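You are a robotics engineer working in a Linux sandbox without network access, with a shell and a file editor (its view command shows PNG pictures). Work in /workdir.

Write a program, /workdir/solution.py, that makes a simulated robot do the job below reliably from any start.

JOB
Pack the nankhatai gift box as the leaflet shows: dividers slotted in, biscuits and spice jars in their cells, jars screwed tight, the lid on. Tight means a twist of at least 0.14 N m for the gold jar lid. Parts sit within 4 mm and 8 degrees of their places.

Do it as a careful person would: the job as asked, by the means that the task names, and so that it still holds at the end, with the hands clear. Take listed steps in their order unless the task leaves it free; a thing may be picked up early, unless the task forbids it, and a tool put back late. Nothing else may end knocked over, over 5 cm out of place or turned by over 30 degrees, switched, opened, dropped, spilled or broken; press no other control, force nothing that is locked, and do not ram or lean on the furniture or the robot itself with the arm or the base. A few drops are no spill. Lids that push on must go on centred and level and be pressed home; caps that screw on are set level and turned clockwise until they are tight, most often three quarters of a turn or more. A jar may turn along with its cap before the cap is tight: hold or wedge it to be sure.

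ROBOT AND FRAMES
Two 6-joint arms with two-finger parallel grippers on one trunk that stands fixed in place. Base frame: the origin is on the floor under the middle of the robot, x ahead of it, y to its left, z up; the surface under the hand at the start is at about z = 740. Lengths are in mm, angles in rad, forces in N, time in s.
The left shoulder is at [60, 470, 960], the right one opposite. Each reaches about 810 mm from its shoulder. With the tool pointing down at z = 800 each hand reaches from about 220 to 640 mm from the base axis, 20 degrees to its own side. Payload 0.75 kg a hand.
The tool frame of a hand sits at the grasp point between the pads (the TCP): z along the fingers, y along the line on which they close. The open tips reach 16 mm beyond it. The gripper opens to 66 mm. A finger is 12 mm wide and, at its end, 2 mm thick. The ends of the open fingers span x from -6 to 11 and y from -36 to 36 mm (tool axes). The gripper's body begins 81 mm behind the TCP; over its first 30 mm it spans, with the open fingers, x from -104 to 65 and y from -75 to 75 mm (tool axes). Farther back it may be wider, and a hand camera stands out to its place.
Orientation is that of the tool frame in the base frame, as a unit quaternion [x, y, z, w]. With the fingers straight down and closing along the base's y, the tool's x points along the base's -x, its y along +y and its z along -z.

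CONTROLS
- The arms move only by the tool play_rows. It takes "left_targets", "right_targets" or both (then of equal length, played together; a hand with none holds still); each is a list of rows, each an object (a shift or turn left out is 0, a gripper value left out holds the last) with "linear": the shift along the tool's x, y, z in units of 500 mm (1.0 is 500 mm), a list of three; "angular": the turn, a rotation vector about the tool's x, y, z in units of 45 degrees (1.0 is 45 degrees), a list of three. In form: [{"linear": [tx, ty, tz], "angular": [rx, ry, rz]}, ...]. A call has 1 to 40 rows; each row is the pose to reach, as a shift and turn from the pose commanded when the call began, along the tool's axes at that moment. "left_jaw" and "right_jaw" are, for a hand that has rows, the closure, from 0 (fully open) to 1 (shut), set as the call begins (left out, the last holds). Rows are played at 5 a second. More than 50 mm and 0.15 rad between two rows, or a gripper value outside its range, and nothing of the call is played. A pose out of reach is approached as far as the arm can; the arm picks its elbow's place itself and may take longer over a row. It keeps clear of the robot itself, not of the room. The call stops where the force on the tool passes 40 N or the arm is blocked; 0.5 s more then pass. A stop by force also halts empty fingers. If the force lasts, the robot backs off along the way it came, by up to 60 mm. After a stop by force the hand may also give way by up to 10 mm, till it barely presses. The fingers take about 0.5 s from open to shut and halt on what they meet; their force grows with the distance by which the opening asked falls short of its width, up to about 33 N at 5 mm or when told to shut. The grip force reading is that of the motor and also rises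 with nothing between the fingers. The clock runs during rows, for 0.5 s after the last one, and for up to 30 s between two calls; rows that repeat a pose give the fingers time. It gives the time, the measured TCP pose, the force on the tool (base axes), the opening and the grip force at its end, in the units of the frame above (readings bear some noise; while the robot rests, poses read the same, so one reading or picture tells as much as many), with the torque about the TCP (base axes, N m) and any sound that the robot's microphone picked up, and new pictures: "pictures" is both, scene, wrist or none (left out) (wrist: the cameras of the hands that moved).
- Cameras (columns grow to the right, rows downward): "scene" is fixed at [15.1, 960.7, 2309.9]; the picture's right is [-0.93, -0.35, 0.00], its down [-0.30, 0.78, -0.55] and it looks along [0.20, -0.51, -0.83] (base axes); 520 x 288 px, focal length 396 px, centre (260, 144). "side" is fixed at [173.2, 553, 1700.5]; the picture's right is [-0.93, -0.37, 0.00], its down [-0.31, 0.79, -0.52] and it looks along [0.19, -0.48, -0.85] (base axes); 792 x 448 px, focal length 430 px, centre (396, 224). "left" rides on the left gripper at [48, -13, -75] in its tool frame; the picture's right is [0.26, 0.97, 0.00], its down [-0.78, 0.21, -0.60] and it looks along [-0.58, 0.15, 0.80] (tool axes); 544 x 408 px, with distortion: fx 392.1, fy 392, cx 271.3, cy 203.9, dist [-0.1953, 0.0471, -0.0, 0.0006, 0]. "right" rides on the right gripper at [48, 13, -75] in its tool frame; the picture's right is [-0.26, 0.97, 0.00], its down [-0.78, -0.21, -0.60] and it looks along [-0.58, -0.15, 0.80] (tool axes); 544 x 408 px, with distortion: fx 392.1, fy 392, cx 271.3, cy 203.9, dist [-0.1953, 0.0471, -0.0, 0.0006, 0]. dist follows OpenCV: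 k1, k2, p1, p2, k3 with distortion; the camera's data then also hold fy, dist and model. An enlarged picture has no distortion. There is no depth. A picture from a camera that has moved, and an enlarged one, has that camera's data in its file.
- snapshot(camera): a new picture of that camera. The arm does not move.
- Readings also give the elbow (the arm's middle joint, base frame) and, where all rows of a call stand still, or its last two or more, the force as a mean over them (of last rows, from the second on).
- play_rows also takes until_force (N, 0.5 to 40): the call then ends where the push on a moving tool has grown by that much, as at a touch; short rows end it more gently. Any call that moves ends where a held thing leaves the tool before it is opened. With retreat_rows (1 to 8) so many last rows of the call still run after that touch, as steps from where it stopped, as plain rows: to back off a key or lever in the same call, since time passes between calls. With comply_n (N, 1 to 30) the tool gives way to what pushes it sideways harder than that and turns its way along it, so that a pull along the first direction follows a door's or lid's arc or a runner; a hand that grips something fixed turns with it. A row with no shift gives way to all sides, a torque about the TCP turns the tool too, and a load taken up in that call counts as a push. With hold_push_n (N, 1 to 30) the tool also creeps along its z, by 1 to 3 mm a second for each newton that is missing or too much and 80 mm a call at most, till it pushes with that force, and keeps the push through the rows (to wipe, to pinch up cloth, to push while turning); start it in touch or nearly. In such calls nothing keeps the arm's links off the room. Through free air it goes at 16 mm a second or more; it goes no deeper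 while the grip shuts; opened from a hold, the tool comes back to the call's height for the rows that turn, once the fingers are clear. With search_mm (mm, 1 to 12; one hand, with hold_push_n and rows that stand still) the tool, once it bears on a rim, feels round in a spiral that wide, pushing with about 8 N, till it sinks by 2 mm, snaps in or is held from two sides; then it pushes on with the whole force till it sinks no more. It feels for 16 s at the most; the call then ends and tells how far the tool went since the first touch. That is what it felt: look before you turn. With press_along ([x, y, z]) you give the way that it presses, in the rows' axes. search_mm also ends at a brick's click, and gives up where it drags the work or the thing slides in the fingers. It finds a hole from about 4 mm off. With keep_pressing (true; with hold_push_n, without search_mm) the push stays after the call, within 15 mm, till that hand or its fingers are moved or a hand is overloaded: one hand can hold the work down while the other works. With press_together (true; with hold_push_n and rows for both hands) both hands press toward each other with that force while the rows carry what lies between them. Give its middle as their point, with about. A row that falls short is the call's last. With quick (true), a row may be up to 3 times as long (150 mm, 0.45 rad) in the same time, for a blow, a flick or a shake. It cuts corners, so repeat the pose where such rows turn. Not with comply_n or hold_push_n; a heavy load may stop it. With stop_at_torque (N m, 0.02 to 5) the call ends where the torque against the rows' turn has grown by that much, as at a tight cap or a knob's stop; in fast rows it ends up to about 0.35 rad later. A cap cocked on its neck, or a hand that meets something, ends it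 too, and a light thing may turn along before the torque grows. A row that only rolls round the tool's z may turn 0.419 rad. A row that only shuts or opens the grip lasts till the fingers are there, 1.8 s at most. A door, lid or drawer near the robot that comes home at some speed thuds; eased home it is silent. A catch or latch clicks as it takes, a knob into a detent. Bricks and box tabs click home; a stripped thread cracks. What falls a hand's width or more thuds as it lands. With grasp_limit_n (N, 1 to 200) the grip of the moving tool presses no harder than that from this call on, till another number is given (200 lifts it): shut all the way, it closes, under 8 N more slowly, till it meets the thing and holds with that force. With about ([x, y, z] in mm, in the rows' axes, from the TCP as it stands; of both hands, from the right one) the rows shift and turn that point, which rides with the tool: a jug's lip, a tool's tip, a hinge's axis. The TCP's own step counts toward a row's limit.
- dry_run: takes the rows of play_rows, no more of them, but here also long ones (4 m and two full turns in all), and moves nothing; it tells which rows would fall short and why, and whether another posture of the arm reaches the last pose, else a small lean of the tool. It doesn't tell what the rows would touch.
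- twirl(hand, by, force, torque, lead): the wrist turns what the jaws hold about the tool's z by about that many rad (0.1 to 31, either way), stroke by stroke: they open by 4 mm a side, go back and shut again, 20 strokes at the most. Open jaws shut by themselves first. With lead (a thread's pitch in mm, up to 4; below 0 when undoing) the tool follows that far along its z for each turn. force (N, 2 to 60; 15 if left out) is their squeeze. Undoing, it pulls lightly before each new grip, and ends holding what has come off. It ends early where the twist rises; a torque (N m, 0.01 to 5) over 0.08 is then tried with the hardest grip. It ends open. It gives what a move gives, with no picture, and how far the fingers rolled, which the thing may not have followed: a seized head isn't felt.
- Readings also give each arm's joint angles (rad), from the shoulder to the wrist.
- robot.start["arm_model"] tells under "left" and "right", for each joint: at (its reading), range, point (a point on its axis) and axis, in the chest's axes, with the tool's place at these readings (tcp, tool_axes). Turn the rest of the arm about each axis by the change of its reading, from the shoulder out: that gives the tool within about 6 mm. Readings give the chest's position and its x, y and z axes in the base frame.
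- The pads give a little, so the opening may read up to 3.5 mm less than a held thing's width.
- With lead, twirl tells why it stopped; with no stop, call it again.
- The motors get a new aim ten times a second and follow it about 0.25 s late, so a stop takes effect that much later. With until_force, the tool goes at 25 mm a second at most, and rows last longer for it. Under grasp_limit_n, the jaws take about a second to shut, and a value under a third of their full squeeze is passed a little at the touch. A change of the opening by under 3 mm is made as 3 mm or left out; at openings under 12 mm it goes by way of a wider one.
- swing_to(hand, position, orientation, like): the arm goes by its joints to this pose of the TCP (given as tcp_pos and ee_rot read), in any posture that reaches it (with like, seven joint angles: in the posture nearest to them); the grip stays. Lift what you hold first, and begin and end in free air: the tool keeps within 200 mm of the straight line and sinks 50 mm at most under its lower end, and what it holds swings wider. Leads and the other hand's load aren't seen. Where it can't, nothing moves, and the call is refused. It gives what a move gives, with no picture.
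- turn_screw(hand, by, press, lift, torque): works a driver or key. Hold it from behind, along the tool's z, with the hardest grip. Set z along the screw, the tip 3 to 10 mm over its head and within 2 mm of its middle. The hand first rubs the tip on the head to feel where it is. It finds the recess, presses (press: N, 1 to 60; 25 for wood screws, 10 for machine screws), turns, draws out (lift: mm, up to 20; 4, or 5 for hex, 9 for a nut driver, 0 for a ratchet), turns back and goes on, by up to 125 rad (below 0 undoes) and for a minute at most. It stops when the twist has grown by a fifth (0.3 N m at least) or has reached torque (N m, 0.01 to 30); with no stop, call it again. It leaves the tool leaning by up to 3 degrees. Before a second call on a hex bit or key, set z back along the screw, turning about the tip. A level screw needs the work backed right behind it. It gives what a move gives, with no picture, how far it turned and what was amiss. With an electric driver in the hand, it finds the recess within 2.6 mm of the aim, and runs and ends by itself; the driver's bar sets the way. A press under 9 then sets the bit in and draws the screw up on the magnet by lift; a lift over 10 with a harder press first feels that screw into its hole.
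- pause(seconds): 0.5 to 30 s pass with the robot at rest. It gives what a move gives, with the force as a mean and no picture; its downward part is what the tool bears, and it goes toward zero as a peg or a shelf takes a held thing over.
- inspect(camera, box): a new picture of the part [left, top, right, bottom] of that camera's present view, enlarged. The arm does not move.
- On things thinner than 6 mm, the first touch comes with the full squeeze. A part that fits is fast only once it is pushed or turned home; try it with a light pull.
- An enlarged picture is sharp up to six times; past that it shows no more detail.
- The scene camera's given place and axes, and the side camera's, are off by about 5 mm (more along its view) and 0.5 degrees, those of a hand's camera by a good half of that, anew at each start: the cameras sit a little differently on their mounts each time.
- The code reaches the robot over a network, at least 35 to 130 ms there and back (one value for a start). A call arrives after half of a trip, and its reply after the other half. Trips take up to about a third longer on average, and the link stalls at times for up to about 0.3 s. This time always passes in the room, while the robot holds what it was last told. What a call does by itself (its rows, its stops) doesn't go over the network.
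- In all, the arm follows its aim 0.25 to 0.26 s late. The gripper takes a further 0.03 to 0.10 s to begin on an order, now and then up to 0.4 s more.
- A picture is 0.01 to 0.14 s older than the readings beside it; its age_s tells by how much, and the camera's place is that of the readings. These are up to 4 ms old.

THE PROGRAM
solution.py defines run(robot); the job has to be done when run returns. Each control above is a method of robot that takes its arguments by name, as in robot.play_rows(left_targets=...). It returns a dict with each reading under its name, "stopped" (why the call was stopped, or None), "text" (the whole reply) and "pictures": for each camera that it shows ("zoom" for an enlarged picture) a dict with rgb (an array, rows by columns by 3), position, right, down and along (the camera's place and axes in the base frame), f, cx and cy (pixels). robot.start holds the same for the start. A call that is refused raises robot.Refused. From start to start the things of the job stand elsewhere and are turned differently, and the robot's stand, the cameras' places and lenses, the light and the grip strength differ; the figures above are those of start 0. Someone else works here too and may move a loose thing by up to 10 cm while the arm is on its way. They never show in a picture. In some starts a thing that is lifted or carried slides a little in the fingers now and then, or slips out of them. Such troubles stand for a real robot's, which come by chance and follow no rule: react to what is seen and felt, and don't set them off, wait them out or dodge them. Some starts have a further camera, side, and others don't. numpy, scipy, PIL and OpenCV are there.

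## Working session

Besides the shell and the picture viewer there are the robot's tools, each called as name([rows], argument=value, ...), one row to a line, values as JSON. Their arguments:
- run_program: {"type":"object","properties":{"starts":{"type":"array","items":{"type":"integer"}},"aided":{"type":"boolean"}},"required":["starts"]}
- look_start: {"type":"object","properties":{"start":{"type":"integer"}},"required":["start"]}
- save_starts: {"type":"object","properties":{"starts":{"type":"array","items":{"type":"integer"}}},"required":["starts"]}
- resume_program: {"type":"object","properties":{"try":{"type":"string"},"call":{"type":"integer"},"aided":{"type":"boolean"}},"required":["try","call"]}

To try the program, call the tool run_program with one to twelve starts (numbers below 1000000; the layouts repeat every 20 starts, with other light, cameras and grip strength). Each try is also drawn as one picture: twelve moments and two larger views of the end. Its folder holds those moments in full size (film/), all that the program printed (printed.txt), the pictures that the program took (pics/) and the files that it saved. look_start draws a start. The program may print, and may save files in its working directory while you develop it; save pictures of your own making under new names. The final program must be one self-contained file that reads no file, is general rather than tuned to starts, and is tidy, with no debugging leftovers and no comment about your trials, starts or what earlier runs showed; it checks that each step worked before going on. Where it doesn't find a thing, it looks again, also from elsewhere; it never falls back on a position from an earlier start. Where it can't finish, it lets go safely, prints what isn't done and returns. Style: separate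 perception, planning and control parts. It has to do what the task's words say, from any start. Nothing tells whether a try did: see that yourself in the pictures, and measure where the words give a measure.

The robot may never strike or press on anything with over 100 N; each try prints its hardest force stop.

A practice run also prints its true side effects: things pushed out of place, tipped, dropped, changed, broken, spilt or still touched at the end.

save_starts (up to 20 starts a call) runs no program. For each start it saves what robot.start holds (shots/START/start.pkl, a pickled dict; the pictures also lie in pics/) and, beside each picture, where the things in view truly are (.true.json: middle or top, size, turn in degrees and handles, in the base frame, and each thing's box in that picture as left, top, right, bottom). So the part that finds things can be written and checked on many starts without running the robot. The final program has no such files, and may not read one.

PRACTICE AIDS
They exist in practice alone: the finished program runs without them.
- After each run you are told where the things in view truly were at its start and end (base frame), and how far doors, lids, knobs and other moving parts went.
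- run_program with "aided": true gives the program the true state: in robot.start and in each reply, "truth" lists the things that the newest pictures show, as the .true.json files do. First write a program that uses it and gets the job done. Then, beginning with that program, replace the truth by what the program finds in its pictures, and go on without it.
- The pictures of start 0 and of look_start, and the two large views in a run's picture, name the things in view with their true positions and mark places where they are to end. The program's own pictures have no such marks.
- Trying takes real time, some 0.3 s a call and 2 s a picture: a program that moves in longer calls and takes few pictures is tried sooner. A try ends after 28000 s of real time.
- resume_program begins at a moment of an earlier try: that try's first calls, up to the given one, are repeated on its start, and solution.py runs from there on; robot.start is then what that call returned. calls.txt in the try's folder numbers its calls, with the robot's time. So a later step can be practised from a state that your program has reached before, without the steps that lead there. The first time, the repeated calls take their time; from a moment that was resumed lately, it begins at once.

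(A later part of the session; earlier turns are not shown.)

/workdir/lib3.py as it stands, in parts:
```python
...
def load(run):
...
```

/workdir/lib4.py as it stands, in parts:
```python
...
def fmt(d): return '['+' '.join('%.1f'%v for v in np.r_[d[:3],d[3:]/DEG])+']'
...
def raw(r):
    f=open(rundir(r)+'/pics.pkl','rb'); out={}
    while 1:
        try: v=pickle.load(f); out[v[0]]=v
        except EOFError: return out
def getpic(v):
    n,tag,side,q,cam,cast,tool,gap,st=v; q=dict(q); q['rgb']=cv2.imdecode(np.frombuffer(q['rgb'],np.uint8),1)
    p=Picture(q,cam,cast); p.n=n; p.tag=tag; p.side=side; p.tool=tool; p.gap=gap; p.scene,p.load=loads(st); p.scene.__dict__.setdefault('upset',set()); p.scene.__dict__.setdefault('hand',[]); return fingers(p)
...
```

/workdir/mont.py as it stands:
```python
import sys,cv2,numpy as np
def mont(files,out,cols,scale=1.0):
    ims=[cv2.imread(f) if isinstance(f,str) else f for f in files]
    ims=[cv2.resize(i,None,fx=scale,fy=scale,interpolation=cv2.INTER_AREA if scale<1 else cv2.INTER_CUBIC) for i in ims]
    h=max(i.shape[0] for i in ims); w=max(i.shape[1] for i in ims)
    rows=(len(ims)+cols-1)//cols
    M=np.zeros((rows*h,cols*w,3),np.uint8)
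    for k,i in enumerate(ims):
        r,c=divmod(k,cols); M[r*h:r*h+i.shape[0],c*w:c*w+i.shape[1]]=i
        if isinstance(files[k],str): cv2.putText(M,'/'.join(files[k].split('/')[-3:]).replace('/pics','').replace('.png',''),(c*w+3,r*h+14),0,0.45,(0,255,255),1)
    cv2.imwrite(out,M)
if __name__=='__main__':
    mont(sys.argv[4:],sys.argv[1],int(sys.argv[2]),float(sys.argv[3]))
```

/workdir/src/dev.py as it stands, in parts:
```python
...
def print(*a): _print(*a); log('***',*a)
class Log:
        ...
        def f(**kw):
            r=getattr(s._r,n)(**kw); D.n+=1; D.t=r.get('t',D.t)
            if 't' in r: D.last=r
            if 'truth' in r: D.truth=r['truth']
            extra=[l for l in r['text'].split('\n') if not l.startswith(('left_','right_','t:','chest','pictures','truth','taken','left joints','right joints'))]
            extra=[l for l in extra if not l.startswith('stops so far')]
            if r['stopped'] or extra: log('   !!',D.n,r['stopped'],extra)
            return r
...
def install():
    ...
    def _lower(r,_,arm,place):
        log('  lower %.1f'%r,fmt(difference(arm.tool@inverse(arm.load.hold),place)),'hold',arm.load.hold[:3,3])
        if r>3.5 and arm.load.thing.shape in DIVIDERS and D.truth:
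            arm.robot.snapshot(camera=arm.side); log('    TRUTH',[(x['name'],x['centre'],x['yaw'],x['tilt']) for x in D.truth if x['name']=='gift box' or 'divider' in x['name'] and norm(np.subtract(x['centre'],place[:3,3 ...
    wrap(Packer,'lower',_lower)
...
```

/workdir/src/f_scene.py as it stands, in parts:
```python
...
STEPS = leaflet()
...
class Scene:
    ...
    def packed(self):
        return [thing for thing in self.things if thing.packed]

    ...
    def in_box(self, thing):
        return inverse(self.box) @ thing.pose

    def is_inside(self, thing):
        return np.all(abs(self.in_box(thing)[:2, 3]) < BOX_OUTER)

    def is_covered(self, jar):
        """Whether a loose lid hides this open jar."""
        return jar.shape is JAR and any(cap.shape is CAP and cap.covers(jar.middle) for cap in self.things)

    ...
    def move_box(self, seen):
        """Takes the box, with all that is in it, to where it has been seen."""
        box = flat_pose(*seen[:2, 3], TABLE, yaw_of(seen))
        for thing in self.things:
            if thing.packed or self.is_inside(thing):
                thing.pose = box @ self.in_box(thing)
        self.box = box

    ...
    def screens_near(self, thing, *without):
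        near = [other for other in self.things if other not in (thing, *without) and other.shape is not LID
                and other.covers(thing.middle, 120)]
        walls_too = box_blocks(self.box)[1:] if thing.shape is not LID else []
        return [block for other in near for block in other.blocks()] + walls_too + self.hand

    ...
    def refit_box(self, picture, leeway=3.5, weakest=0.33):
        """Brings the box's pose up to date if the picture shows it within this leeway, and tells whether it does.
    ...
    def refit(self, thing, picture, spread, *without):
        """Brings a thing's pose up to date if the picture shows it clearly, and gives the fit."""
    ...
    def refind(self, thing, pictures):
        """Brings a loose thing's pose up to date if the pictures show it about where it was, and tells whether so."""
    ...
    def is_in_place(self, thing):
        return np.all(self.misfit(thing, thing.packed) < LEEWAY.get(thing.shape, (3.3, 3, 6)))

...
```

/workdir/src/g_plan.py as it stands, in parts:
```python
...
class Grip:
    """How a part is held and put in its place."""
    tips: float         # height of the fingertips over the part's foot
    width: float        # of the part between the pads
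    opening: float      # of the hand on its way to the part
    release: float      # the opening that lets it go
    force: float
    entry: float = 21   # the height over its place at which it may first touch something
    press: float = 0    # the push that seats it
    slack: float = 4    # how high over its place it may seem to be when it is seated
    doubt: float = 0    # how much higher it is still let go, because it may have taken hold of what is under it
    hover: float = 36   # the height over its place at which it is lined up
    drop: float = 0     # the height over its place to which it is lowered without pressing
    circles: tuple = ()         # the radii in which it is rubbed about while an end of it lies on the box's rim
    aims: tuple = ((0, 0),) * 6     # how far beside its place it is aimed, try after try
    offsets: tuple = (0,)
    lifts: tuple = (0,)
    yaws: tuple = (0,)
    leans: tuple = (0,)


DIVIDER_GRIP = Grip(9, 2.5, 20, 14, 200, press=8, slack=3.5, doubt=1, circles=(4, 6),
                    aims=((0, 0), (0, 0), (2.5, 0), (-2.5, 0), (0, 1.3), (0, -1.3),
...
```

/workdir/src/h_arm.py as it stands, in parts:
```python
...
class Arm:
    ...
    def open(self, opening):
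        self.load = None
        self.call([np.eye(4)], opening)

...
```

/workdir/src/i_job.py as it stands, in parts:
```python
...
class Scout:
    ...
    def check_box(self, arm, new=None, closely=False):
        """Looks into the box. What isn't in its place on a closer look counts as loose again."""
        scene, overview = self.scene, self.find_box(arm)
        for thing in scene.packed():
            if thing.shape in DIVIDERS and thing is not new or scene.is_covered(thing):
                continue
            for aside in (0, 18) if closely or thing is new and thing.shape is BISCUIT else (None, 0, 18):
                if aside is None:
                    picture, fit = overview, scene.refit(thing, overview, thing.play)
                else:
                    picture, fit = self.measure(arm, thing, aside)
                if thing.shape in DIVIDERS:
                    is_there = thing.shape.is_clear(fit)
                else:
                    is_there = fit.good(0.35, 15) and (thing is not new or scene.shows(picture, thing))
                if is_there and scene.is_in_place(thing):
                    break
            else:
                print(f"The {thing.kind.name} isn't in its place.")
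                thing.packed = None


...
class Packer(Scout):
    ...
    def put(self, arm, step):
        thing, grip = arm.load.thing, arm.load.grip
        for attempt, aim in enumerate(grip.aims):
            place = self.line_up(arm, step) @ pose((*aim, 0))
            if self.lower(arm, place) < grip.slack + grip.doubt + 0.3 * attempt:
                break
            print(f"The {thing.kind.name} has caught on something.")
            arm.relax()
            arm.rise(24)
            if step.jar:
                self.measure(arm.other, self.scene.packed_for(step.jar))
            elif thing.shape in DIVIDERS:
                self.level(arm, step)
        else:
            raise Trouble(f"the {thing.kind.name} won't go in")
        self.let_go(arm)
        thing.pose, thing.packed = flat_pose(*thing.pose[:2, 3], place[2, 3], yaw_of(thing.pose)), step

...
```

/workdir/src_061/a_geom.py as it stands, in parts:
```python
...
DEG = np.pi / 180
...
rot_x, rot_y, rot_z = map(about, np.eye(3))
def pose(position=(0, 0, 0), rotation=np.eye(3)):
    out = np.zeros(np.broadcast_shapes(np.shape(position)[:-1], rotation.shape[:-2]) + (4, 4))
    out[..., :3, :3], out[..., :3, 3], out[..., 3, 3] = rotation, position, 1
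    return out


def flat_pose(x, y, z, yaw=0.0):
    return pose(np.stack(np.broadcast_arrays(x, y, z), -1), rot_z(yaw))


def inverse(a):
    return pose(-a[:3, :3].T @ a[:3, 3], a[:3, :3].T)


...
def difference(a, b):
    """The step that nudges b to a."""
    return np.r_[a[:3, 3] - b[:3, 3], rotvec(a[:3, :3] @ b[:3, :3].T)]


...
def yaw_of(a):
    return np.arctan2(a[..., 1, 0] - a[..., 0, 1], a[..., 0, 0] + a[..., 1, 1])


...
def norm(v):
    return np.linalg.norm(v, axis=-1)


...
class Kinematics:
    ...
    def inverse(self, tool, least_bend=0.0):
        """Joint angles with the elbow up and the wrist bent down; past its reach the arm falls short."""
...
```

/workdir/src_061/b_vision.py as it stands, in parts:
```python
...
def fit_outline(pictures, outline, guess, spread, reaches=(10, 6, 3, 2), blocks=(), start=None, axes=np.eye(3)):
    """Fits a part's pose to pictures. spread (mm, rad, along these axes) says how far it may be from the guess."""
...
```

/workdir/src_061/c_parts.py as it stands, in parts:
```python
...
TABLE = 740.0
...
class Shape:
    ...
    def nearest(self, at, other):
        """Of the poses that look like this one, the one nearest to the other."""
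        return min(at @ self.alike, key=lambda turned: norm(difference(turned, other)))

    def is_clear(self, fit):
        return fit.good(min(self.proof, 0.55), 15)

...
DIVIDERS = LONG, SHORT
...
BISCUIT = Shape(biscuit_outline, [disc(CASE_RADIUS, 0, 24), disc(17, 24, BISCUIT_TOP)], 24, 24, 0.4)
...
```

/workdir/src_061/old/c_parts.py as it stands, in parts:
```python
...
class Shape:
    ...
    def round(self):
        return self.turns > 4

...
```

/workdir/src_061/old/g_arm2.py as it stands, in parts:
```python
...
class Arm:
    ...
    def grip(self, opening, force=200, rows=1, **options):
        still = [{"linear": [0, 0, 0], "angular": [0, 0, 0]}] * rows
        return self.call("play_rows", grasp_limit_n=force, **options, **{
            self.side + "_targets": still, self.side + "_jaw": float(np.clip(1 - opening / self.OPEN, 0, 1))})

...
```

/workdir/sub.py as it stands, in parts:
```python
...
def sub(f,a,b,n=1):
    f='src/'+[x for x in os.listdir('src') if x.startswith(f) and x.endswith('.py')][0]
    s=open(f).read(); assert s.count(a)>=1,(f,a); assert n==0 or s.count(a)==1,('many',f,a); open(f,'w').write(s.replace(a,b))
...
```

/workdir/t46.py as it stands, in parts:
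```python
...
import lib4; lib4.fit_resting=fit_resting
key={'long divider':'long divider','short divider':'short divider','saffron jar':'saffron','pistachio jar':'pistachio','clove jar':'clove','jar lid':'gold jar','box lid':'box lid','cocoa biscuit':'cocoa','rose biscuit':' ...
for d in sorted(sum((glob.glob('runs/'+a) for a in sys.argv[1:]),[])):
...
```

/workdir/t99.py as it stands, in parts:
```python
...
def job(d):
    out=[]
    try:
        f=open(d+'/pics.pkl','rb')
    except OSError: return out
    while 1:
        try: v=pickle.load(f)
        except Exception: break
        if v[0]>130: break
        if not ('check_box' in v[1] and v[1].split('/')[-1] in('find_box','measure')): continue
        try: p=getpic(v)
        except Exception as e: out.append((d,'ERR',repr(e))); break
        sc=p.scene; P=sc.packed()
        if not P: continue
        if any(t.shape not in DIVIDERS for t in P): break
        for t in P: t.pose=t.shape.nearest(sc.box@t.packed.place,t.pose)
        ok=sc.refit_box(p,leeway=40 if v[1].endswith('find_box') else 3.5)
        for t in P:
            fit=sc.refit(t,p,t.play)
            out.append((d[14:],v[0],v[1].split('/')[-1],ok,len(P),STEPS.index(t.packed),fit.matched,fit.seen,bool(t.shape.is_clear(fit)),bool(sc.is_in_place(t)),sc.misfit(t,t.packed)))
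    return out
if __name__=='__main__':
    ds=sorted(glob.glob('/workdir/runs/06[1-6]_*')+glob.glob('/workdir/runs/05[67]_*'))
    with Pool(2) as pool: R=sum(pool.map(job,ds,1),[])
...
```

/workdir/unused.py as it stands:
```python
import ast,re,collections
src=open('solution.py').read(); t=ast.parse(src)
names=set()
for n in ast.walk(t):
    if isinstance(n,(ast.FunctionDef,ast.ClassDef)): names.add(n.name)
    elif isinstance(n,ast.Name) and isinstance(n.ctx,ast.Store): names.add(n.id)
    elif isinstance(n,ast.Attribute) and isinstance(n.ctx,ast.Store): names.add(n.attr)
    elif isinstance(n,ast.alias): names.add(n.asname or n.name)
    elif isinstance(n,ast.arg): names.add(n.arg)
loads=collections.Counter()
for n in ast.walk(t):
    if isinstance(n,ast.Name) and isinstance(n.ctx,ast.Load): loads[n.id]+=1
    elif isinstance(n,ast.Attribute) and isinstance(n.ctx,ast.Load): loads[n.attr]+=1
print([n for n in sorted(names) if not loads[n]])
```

```bash
cd /workdir && grep -n "^def fit_outline" -A 62 src/b_vision.py; grep -n "^class Fit" -B1 -A 26 src/b_vision.py; grep -n "^def best_fit" -A 12 src/*.py; grep -n "^def fit_resting" -A 32 src/d_find.py
```

```text
202:def fit_outline(pictures, outline, guess, spread, reaches=(10, 6, 3, 2), blocks=(), start=None, axes=np.eye(3)):
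203-    """Fits a part's pose to pictures. spread (mm, rad, along these axes) says how far it may be from the guess."""
204-    frame = np.kron(np.eye(2), axes)
205-    prior = frame / np.square(spread) @ frame.T
206-    current = guess if start is None else start
207-    for reach in reaches:
208-        parts = [edge_equations(p, outline, current, reach, blocks) for p in pictures]
209-        gain, distance, found = map(np.concatenate, zip(*parts))
210-        off, step = difference(current, guess), np.zeros(6)
211-        for scale in np.geomspace(reach, max(0.5, reach / 6), 6):
212-            weight = found / (1 + ((distance - gain @ step) / scale) ** 2) / max(1.0, scale ** 2)
213-            information = (gain.T * weight) @ gain
214-            step = np.linalg.solve(information + prior, (gain.T * weight) @ distance - prior @ off)
215-        current = nudged(current, step)
216-    matches, ways = found & (abs(distance - gain @ step) < 1.2), unit(gain[:, :2])
217-    shares = np.linalg.eigvals(np.linalg.solve(ways.T @ ways + 2 * np.eye(2), ways[matches].T @ ways[matches]))
218-    return Fit(current, information, int(matches.sum()), len(found), shares.real.min())
157-@dataclass
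158:class Fit:
159-    """A part's fitted pose, the information behind it and how much of its outline matched."""
160-    pose: np.ndarray
161-    information: np.ndarray
162-    matched: int
163-    seen: int
164-    weakest: float  # the share that matched among the edges across the level direction in which it is least
165-
166-    @property
167-    def share(self):
168-        return self.matched / max(self.seen, 1)
169-
170-    @property
171-    def merit(self):
172-        return self.matched * self.share
173-
174-    def good(self, share, count):
175-        return self.share >= share and self.matched >= count
176-
177-
178-def edge_equations(picture, outline, part_pose, reach, blocks):
179-    """Linear equations for the nudge that lays the outline on the picture's edges, and which have found an edge.
180-
181-    Their unit, and that of reach, is a pixel or the outlines' own roughness, whichever is larger.
182-    """
183-    eye = picture.camera[:3, 3]
184-    points, along, across, steps = outline(apply(inverse(part_pose), eye)).arrays(part_pose)
src/d_find.py:90:def best_fit(pictures, outline, guesses, spread, reaches, blocks=()):
src/d_find.py-91-    fits = [fit_outline(pictures, outline, guess, spread, reaches, blocks) for guess in guesses]
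src/d_find.py-92-    merits = [fit.merit / (1 + ((fit.pose - guess)[2, 3] / 25) ** 2) for fit, guess in zip(fits, guesses)]
src/d_find.py-93-    return fits[int(np.argmax(merits))] if fits else None
src/d_find.py-94-
src/d_find.py-95-
src/d_find.py-96-def search_box(picture, spread, like):
src/d_find.py-97-    """The box, wherever the picture shows it, facing about like this pose; or None."""
src/d_find.py-98-    view = TopView([picture], TABLE + BOX_RIM, step=2.5)
src/d_find.py-99-    guesses = [spot @ flat_pose(0, 0, -BOX_RIM, quarter) for quarter in (0, np.pi / 2)
src/d_find.py-100-               for spot in frame_spots(view, view.tones[..., 1], BOX_OUTER, BOX_INNER)]
src/d_find.py-101-    guesses = [facing_like(guess, like) for guess in guesses]
src/d_find.py-102-    fit = best_fit([picture], box_outline, guesses, spread, (16, 12, 8, 5, 3, 2))
163:def fit_resting(pictures, shape, spot, supports, blocks):
164-    """The pose of a thing whose middle is near this spot. It stands at one of these heights unless it plainly leans."""
165-    if shape.is_fallen:
166-        return fit_fallen(pictures, shape, spot, blocks)
167-    foot, reaches = pose(-shape.middle * EZ), (10, 6, 3, 2)
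168-    if shape in DIVIDERS:
169-        guess = spot @ foot
170-        for way in (0.7 * EY, EX):
171-            guesses = [guess @ pose(shift * way) for shift in (0, -3, 3, -6, 6, -9, 9, -13, 13, -17, 17)]
172-            fit = best_fit(pictures, shape.outline, guesses, UPRIGHT, reaches[1:], blocks)
173-            guess = fit.pose
174-        return fit
175-    spots = [spot @ flat_pose(0, 0, 0, yaw * DEG) for yaw in {4: (0, 30, 60), 2: (0, 90)}.get(shape.turns, (0,))]
176-    leans = [0 * EX] + ([] if shape is LID else list(0.28 * RADIAL[::8]))
177-    guesses = [nudged(at, np.r_[0, 0, 0, lean]) @ foot for at in spots for lean in leans]
178-    leaning = best_fit(pictures, shape.outline, guesses, LEANING, reaches, blocks)
179-    guesses = [flat_pose(*at[:2, 3], height, yaw_of(at))
180-               for at in spots + [leaning.pose @ inverse(foot)] for height in supports]
181-    upright = best_fit(pictures, shape.outline, guesses, UPRIGHT, reaches, blocks)
182-    is_astride = len(supports) > 1 and tilt_of(leaning.pose) > MAT / (2 * CASE_RADIUS)
183-    return leaning if leaning.merit > (1.05 if is_astride else 1.3) * upright.merit else upright
184-
185-
186-def squared_up(picture, jar):
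187-    """A capped jar's pose, turned so that the edges in its glass and its filling run along its sides."""
188-    line, eye = np.arange(-23.5, 23.6, 0.5), picture.camera[:3, 3]
189-    square = grid(line, line, [JAR_SHOULDER - 1]).reshape(len(line), -1, 3)
190-    near_sides = (abs(line[1:-1, None]) > 15) & (abs(line) < 21)
191-
192-    def straightness(at):
193-        points = apply(at, square)
194-        pixels, total = picture.project(points), 0.0
195-        seen, values = picture.shows(pixels), sample(picture.tones, pixels)
```

```bash
cd /workdir && grep -n " p62 box" -B 12 -A 12 runs/064_start412/dev.txt | grep -v "press\|wiggle" | sed "s/'gift box'/B/; s/'long divider'/L/g; s/'short divider'/S/g; s/\.0\b//g" | cut -c1-170; echo; grep -n " p69 box" -A 40 runs/064_start302/dev.txt | grep -v "press\|wiggle\|move c" | cut -c1-150; echo;  grep -n " p62 box" -A 30 runs/063_start441/dev.txt | grep -v "press\|wiggle\|move c" | cut -c1-150
```

```text
201-  lower 6.8 [-1.2 -3.2 6.8 0.2 0.2 0.4] hold [40.7  0.1 24.7]
202-    TRUTH [(B, [467, 41, 753], -76, 0), (L, [439, 33, 756], -76, 0), (L, [493, 42, 767], -76, 7)]
203:  p62 box 371/486 w0.74 [0.2 1.7 0.3 -0.1 0.2 0.2] 
204-    p62 in box long divider 62/101 [3.8 0.5 4.4 -0 -2.4 1.5] moved [1.2 0.5]  OFF
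205-  p63 box 291/415 w0.68 [0.2 0.3 -0 -0.1 0.2 0] 
206-    p63 in box long divider 80/107 [4.9 0.9 6.2 -0.1 -4 1.8] moved [ 0.7 -0.9]  OFF
207-  p64 box 290/426 w0.67 [0.4 0.4 0.2 0.1 0.2 0.1] 
208-    p64 in box long divider 70/109 [4.9 1.1 7.1 -0.1 -4.5 1.8] moved [0.2 0. ]  OFF
209-*** The long divider isn't in its place.
210-STEP 0 long divider in its place call 271 t 520 real 1072
211-  locate left long divider [490.9  44.  753.4]
212-  p65 resting 95/109 [0.2 -4 -0.5 -0.1 0.1 2] z 752.8
213-  p66 box 117/120 w0.83 [0.4 -1 -0.3 -0.1 0.1 0.1] 
214-  p66 refit long divider 40/42 [-1.4 -0.4 -0 0.1 -0.1 -2.9] 
215-     move c276 [-0.2 -0.8 2.4 -0 -0 0.4] e0.98 tilt 6 gap 13.7

221:  p69 box 290/410 w0.57 [-3.7 -4.5 0.2 0.1 -0.0 -3.0] 
222-    p69 in box long divider 52/79 [4.1 1.3 -2.1 -0.0 1.6 1.8] moved [0.1 3.3]  OFF
223-  p70 box 262/395 w0.59 [0.4 -0.5 0.1 0.0 0.0 -0.1] 
224-    p70 in box long divider 100/105 [5.1 0.2 5.6 0.1 -3.2 1.1] moved [ 1.  -1.2]  OFF
225-  p71 box 253/373 w0.61 [-0.1 0.0 0.0 0.1 0.0 0.2] 
226-    p71 in box long divider 83/101 [5.5 0.8 6.6 0.2 -3.7 1.1] moved [0.5 0.6]  OFF
227-*** The long divider isn't in its place.
228-STEP 0 long divider in its place call 316 t 638 real 1267
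229-  locate left long divider [401.   78.2 752.9]
230-  p72 resting 98/102 [0.0 1.8 2.8 0.0 -0.0 -2.0] z 755.7
231-  p73 box 65/65 w0.90 [0.2 0.6 0.3 0.0 -0.0 -0.2] 
232-  p73 refit long divider 45/46 [0.0 0.4 0.1 -0.1 -0.1 4.3] 
235-     shut c323 1.7 [0.2 -0.5 -0.1 0.0 -0.2 -0.3]
237-  p74 held 21/21 20/21 20/21 20/21 [-0.0 -0.1 0.0 -0.0 -0.0 -0.1] 
238-  p74 box 65/65 w0.85 [-0.2 -0.5 0.3 0.0 -0.0 -0.0] 
239-  INJECT [ 2.3 -0.3  0.7]
247-  lower -1.5 [-3.8 2.2 -1.5 0.5 0.3 0.8] hold [-2.2 -0.2 25.5]
248-  p75 box 310/398 w0.67 [-3.7 2.5 0.6 -0.1 0.1 0.8] 
249-    p75 in box long divider 58/80 [-4.4 0.3 1.1 0.0 -0.4 0.2] moved [-0.1 -2. ]  OFF
250-  p76 box 361/397 w0.82 [0.4 -0.4 -0.0 -0.1 -0.0 -0.0] 
251-    p76 in box long divider 87/102 [-4.0 0.7 0.8 0.0 -0.5 0.4] moved [0.4 0.4]  OFF
252-  p77 box 348/382 w0.84 [-0.1 -0.1 0.2 -0.2 0.0 0.0] 
253-    p77 in box long divider 88/97 [-4.0 0.5 0.6 0.0 0.1 0.0] moved [-0.  -0.2]  OFF
254-*** The long divider isn't in its place.
255-STEP 0 long divider in its place call 342 t 707 real 1387
256-  locate left long divider [387.8  80.9 746.9]
257-  p78 resting 88/88 [3.3 0.2 0.5 -0.0 -0.0 0.0] z 747.3
258-  p79 box 61/61 w0.86 [0.2 -0.0 0.2 0.0 -0.0 0.1] 
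259-  p79 refit long divider 32/33 [-0.0 -0.6 -0.0 0.2 -0.0 -0.0] 

111:  p62 box 476/643 w0.61 [0.9 -1.8 0.6 0.1 0.3 0.6] 
112-    p62 in box short divider 68/79 [3.5 3.1 5.6 5.9 -0.0 -1.4] moved [ 1.6 -0.8]  OFF
113-  p63 box 315/458 w0.59 [0.1 0.4 0.2 -0.1 0.1 -0.0] 
114-    p63 in box short divider 74/87 [3.5 2.4 7.7 7.1 -0.0 -1.1] moved [-0.7  0.2]  OFF
115-  p64 box 339/499 w0.57 [-0.7 0.3 -0.1 0.1 0.3 -0.0] 
116-    p64 in box short divider 72/83 [3.2 2.8 8.2 7.2 -0.0 -0.9] moved [0.4 0.2]  OFF
117-*** The short divider isn't in its place.
118-*** Giving up: limit.
119-*** Not done: short divider in its place; saffron jar in its place; pistachio jar in its place; clove jar in its place; lid on the saffron jar; li
120-END calls 196 pics 64 t 391 real 784
```

```bash
cd /workdir && cat > t100.py <<'EOF'
from lib4 import *
import os
from multiprocessing import Pool
def job(d):
    out=[]
    try: f=open(d+'/pics.pkl','rb')
    except OSError: return out
    while 1:
        try: v=pickle.load(f)
        except Exception: break
        if v[0]>130: break
        if not ('check_box' in v[1] and ('measure' in v[1] or v[1].endswith('find_box'))): continue
        p=getpic(v); sc=p.scene; P=sc.packed()
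        if not P: continue
        if any(t.shape not in DIVIDERS for t in P): break
        for t in P: t.pose=t.shape.nearest(sc.box@t.packed.place,t.pose)
        ok=sc.refit_box(p,leeway=40 if v[1].endswith('find_box') else 3.5)
        for t in P:
            seat=t.pose; S=sc.screens_near(t)
            fit=sc.refit(t,p,t.play); good=bool(t.shape.is_clear(fit) and sc.is_in_place(t))
            sw=max((fit_outline([p],t.shape.outline,seat@pose((4*e,0,10),rot_y(-e*6.5*DEG)),[2,2.5,1,0.003,0.01,0.03],(10,6,3,2),S,axes=seat[:3,:3]) for e in (-1,1)),key=lambda f:f.merit)
            out.append((d[14:],v[0],v[1].split('/')[-1],ok,len(P),STEPS.index(t.packed),fit.matched,fit.seen,good,sw.matched,sw.seen,round(sw.merit/max(fit.merit,1),2),fmt(difference(inverse(seat)@sw.pose,np.eye(4)))))
            t.pose=seat
    return out
if __name__=='__main__':
    ds=sorted(glob.glob('/workdir/runs/06[1-6]_*')+glob.glob('/workdir/runs/05[67]_*'))
    with Pool(2) as pool: R=sum(pool.map(job,ds,1),[])
    print(len(R))
    for r in sorted(R,key=lambda r:-r[11])[:28]: print(*r)
    print('bad:')
    for r in R:
        if not r[8]: print(*r)
EOF
time python3 t100.py 2>&1 | tail -50 | cut -c1-150
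```

```text
676
063_start441 64 look_closely True 4 2 17 74 False 80 91 18.01 [-1.7 2.1 9.9 0.1 6.6 -1.3]
063_start441 63 look_closely True 4 2 22 81 False 83 96 12.01 [-1.2 1.9 10.4 0.1 6.8 -1.3]
064_start412 63 look_closely True 2 0 63 100 False 100 111 2.27 [-8.2 1.3 10.3 -0.0 6.4 0.4]
064_start412 62 find_box True 2 0 52 96 False 83 110 2.22 [-8.6 1.0 10.0 -0.0 6.8 0.2]
064_start412 64 look_closely True 2 0 56 101 False 85 110 2.12 [-8.2 0.9 10.0 -0.0 6.2 0.5]
063_start203 62 find_box True 4 2 50 72 True 73 100 1.53 [5.2 -3.7 10.6 -0.1 -6.0 -1.8]
061_start425 60 find_box True 4 3 53 72 True 77 100 1.52 [4.7 3.6 10.7 0.1 -6.1 1.7]
063_start302 60 find_box True 4 2 59 75 True 84 100 1.52 [4.6 3.6 10.4 0.1 -6.2 1.9]
066_start420 90 find_box True 2 1 8 78 False 11 80 1.51 [-4.1 2.9 9.9 -0.0 6.5 0.6]
064_start302 70 look_closely True 1 0 82 93 False 108 110 1.47 [-5.5 -2.9 10.7 -0.1 6.3 2.8]
056_start302 45 find_box True 1 0 51 81 True 60 81 1.38 [-4.0 1.4 10.1 0.0 6.5 -0.7]
065_start413 60 look_closely True 4 3 35 41 True 48 56 1.38 [4.5 -3.0 10.1 -0.1 -6.1 -1.6]
066_start414 69 find_box True 4 2 59 73 True 81 100 1.38 [4.7 4.2 10.4 0.1 -6.3 1.9]
056_start302 54 find_box True 2 0 48 81 True 56 81 1.36 [-4.0 1.1 10.0 0.1 6.5 -0.6]
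063_start201 65 find_box True 4 0 59 84 True 75 100 1.36 [2.2 3.8 9.8 0.1 -6.3 2.4]
063_start422 60 find_box True 4 2 63 73 True 86 100 1.36 [4.8 4.1 10.4 0.1 -6.2 2.2]
063_start439 60 find_box True 4 2 54 77 True 67 87 1.36 [2.4 -2.7 9.7 -0.1 -6.5 -1.8]
065_start302 62 look_closely True 4 3 37 44 True 48 55 1.35 [-2.4 2.3 9.9 0.1 6.6 -1.4]
064_start302 71 look_closely True 1 0 75 91 False 92 102 1.34 [-5.0 -3.2 10.7 -0.1 6.6 2.8]
063_start439 56 find_box True 3 0 72 90 True 92 111 1.32 [4.7 3.9 10.7 0.1 -5.9 1.9]
056_start302 63 find_box True 4 2 62 75 True 82 100 1.31 [4.6 4.1 10.7 0.1 -6.2 2.0]
056_start319 52 find_box True 2 0 63 93 True 78 110 1.3 [4.0 3.3 10.9 0.0 -6.0 1.9]
056_start313 58 look_closely True 4 3 41 46 True 48 49 1.29 [2.3 -2.5 10.0 -0.1 -6.4 -1.7]
064_start420 54 find_box True 1 1 59 81 True 67 81 1.29 [4.0 1.2 10.0 -0.0 -6.5 0.8]
061_start422 61 find_box True 4 2 65 78 True 78 88 1.28 [1.7 3.5 9.7 0.1 -6.5 2.1]
063_start201 61 find_box True 3 0 62 90 True 78 111 1.28 [5.3 3.9 10.5 0.1 -6.0 2.2]
065_start302 61 find_box True 4 2 60 74 True 79 100 1.28 [4.6 4.2 10.5 0.1 -6.2 1.9]
056_start301 60 find_box True 4 2 62 75 True 76 89 1.27 [-1.5 3.9 9.7 0.1 6.4 -2.5]
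bad:
063_start441 62 find_box True 4 2 78 86 False 75 87 0.91 [-2.2 2.0 10.1 0.1 6.7 -1.3]
063_start441 63 look_closely True 4 2 22 81 False 83 96 12.01 [-1.2 1.9 10.4 0.1 6.8 -1.3]
063_start441 64 look_closely True 4 2 17 74 False 80 91 18.01 [-1.7 2.1 9.9 0.1 6.6 -1.3]
064_start302 70 look_closely True 1 0 82 93 False 108 110 1.47 [-5.5 -2.9 10.7 -0.1 6.3 2.8]
064_start302 71 look_closely True 1 0 75 91 False 92 102 1.34 [-5.0 -3.2 10.7 -0.1 6.6 2.8]
064_start412 62 find_box True 2 0 52 96 False 83 110 2.22 [-8.6 1.0 10.0 -0.0 6.8 0.2]
064_start412 63 look_closely True 2 0 63 100 False 100 111 2.27 [-8.2 1.3 10.3 -0.0 6.4 0.4]
064_start412 64 look_closely True 2 0 56 101 False 85 110 2.12 [-8.2 0.9 10.0 -0.0 6.2 0.5]
066_start420 90 find_box True 2 1 8 78 False 11 80 1.51 [-4.1 2.9 9.9 -0.0 6.5 0.6]
real	0m22.383s
user	0m43.245s
sys	0m0.889s
```

```bash
cd /workdir && cat > e17.py <<'EOF'
from sub import *
sub('f_','''        """Takes the box, with all that is in it, to where it has been seen."""
        box = flat_pose(*seen[:2, 3], TABLE, yaw_of(seen))
        for thing in self.things:
            if thing.packed or self.is_inside(thing):
''','''        """Takes the box, with all that is in it, to where it has been seen. Its dividers sit in their grooves."""
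        box = flat_pose(*seen[:2, 3], TABLE, yaw_of(seen))
        for thing in self.things:
            if thing.packed and thing.shape in DIVIDERS:
                thing.pose = box @ thing.packed.place
            elif thing.packed or self.is_inside(thing):
''')
sub('i_','''        for thing in scene.packed():
            if thing.shape in DIVIDERS and thing is not new or scene.is_covered(thing):
                continue
            for aside in (0, 18) if closely or thing is new and thing.shape is BISCUIT else (None, 0, 18):
''','''        shows_dividers = all(thing.shape in DIVIDERS for thing in scene.packed())
        for thing in scene.packed():
            if thing.shape in DIVIDERS and not shows_dividers or scene.is_covered(thing):
                continue
            for aside in (0, 18) if closely or thing is new and thing.shape in (BISCUIT, *DIVIDERS) else (None, 0, 18):
''')
sub('i_','''grip.slack + grip.doubt + 0.3 * attempt:''','''grip.slack + grip.doubt + grip.easing * attempt:''')
sub('g_','''    hover: float = 36 ''','''    easing: float = 0.3     # and how much more with each further try
    hover: float = 36 ''')
sub('g_','slack=3.5, doubt=1, circles','slack=3.5, doubt=1, easing=0, circles')
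EOF
python3 e17.py && sed -n 8,36p src/g_plan.py && cat > t101.py <<'EOF'
from lib4 import *
for r,n,m in (('064_start412',65,64),('064_start302',72,71)):
    R=raw(r); p=getpic(R[n]); sc=p.scene
    t=[t for t in sc.things if sc.is_inside(t) and not t.packed][0]; print(r,fmt(difference(sc.in_box(t),STEPS[0].place)))
    s=min(STEPS[:2],key=lambda s:norm((sc.in_box(t)-s.place)[:3,3])); t.pose=sc.box@s.place
    ok=sc.refind(t,[p]); print(ok,fmt(difference(sc.in_box(t),s.place)))
    q=getpic(R[n+1]); f=sc.refit(t,q,[2.5,2.5,1.5,0.015,0.015,0.04]); print(f.matched,f.seen,fmt(difference(sc.in_box(t),s.place)))
EOF
python3 t101.py
```

```text
class Grip:
    """How a part is held and put in its place."""
    tips: float         # height of the fingertips over the part's foot
    width: float        # of the part between the pads
    opening: float      # of the hand on its way to the part
    release: float      # the opening that lets it go
    force: float
    entry: float = 21   # the height over its place at which it may first touch something
    press: float = 0    # the push that seats it
    slack: float = 4    # how high over its place it may seem to be when it is seated
    doubt: float = 0    # how much higher it is still let go, because it may have taken hold of what is under it
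    easing: float = 0.3     # and how much more with each further try
    hover: float = 36   # the height over its place at which it is lined up
    drop: float = 0     # the height over its place to which it is lowered without pressing
    circles: tuple = ()         # the radii in which it is rubbed about while an end of it lies on the box's rim
    aims: tuple = ((0, 0),) * 6     # how far beside its place it is aimed, try after try
    offsets: tuple = (0,)
    lifts: tuple = (0,)
    yaws: tuple = (0,)
    leans: tuple = (0,)


DIVIDER_GRIP = Grip(9, 2.5, 20, 14, 200, press=8, slack=3.5, doubt=1, easing=0, circles=(4, 6),
                    aims=((0, 0), (0, 0), (2.5, 0), (-2.5, 0), (0, 1.3), (0, -1.3),
                          (2.5, 1.3), (-2.5, -1.3), (2.5, -1.3), (-2.5, 1.3)),
                    offsets=(0, -15, 15, -41, 41, -73, 73), lifts=(0, 4),
                    leans=np.r_[-21:-15:3, -15:-9:2, -9:9:3, 9:15:2, 15:22:3] * DEG)
SHOULDER_GRIP = Grip(23, 46, 64, 53, 20, press=1.5)
GRIPS = {LONG: DIVIDER_GRIP, SHORT: DIVIDER_GRIP, CLOSED_JAR: SHOULDER_GRIP,
064_start412 [4.9 1.1 7.1 7.0 -0.1 -178.0]
True [6.9 1.6 4.1 -0.1 0.0 3.9]
42 44 [6.9 -0.8 4.3 -0.2 0.1 1.1]
064_start302 [5.5 0.8 6.6 5.8 0.3 -178.8]
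True [4.3 -3.3 -1.4 0.2 -0.1 -0.9]
37 42 [4.3 4.2 -0.8 -0.5 -0.1 2.9]
```

```bash
cd /workdir && sed -i 's/^    easing: float = 0.3     # and/    easing: float = 0.3         # and/' src/g_plan.py && python3 - <<'EOF'
from sub import *
sub('g_','''    easing: float = 0.3         # and how much more with each further try
    hover: float = 36   # the height over its place at which it is lined up
    drop: float = 0     # the height over its place to which it is lowered without pressing
    circles: tuple = ()         # the radii in which it is rubbed about while an end of it lies on the box's rim
    aims: tuple = ((0, 0),) * 6     # how far beside its place it is aimed, try after try
''','''    hover: float = 36   # the height over its place at which it is lined up
    drop: float = 0     # the height over its place to which it is lowered without pressing
    easing: float = 0.3             # how much the doubt grows with each try
    circles: tuple = ()             # the radii in which it is rubbed about while an end of it lies on the box's rim
    aims: tuple = ((0, 0),) * 6     # how far beside its place it is aimed, try after try
''')
EOF
./b.sh final && python3 unused.py; awk 'length>120' solution.py | wc -l; grep -n "log(\|pickle\|open(" solution.py | head; python3 -c "import solution"; wc -l solution.py; cp solution.py final_067.py; rm -rf src_067; cp -r src src_067; head -30 solution.py; ls runs | sed 's/.*start//' | sort -n | uniq | awk '$1>=440' | tr '\n' ' '
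```

```text
['_', '__init__', '__post_init__', 'run']
0
177:    log = np.log(np.asarray(rgb, np.float32) + 4)
1992:    def open(self, opening):
2257:        arm.open(WALL_GRIP.release)
2312:            taker.open(grip.opening)
2320:        giver.open(load.grip.release)
2455:        arm.open(grip.release)
2504:            arm.open(grip.release)
2508:        arm.open(grip.release)
2549:            arm.open(min(arm.gap + 10, Arm.OPEN))
2578 solution.py
"""Packs the nankhatai gift box in the order of its leaflet.

The hands calibrate themselves on the box, find the parts with their cameras,
and look at every part before, while and after they carry it.
Lengths are in mm; a pose is a 4 x 4 matrix in the base frame.
"""
import itertools
from contextlib import suppress
from dataclasses import dataclass, replace

import cv2
import numpy as np
from scipy import ndimage, sparse
from scipy.optimize import least_squares
from scipy.spatial import ConvexHull
from scipy.spatial.transform import Rotation

# =============================================================================
# Geometry
# =============================================================================

DEG = np.pi / 180
EX, EY, EZ = np.eye(3)


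def turn(rotvec):
    return Rotation.from_rotvec(rotvec).as_matrix()


def rotvec(matrix):
441 443 444 446 447 450 451 455 456 457 458 459 
```

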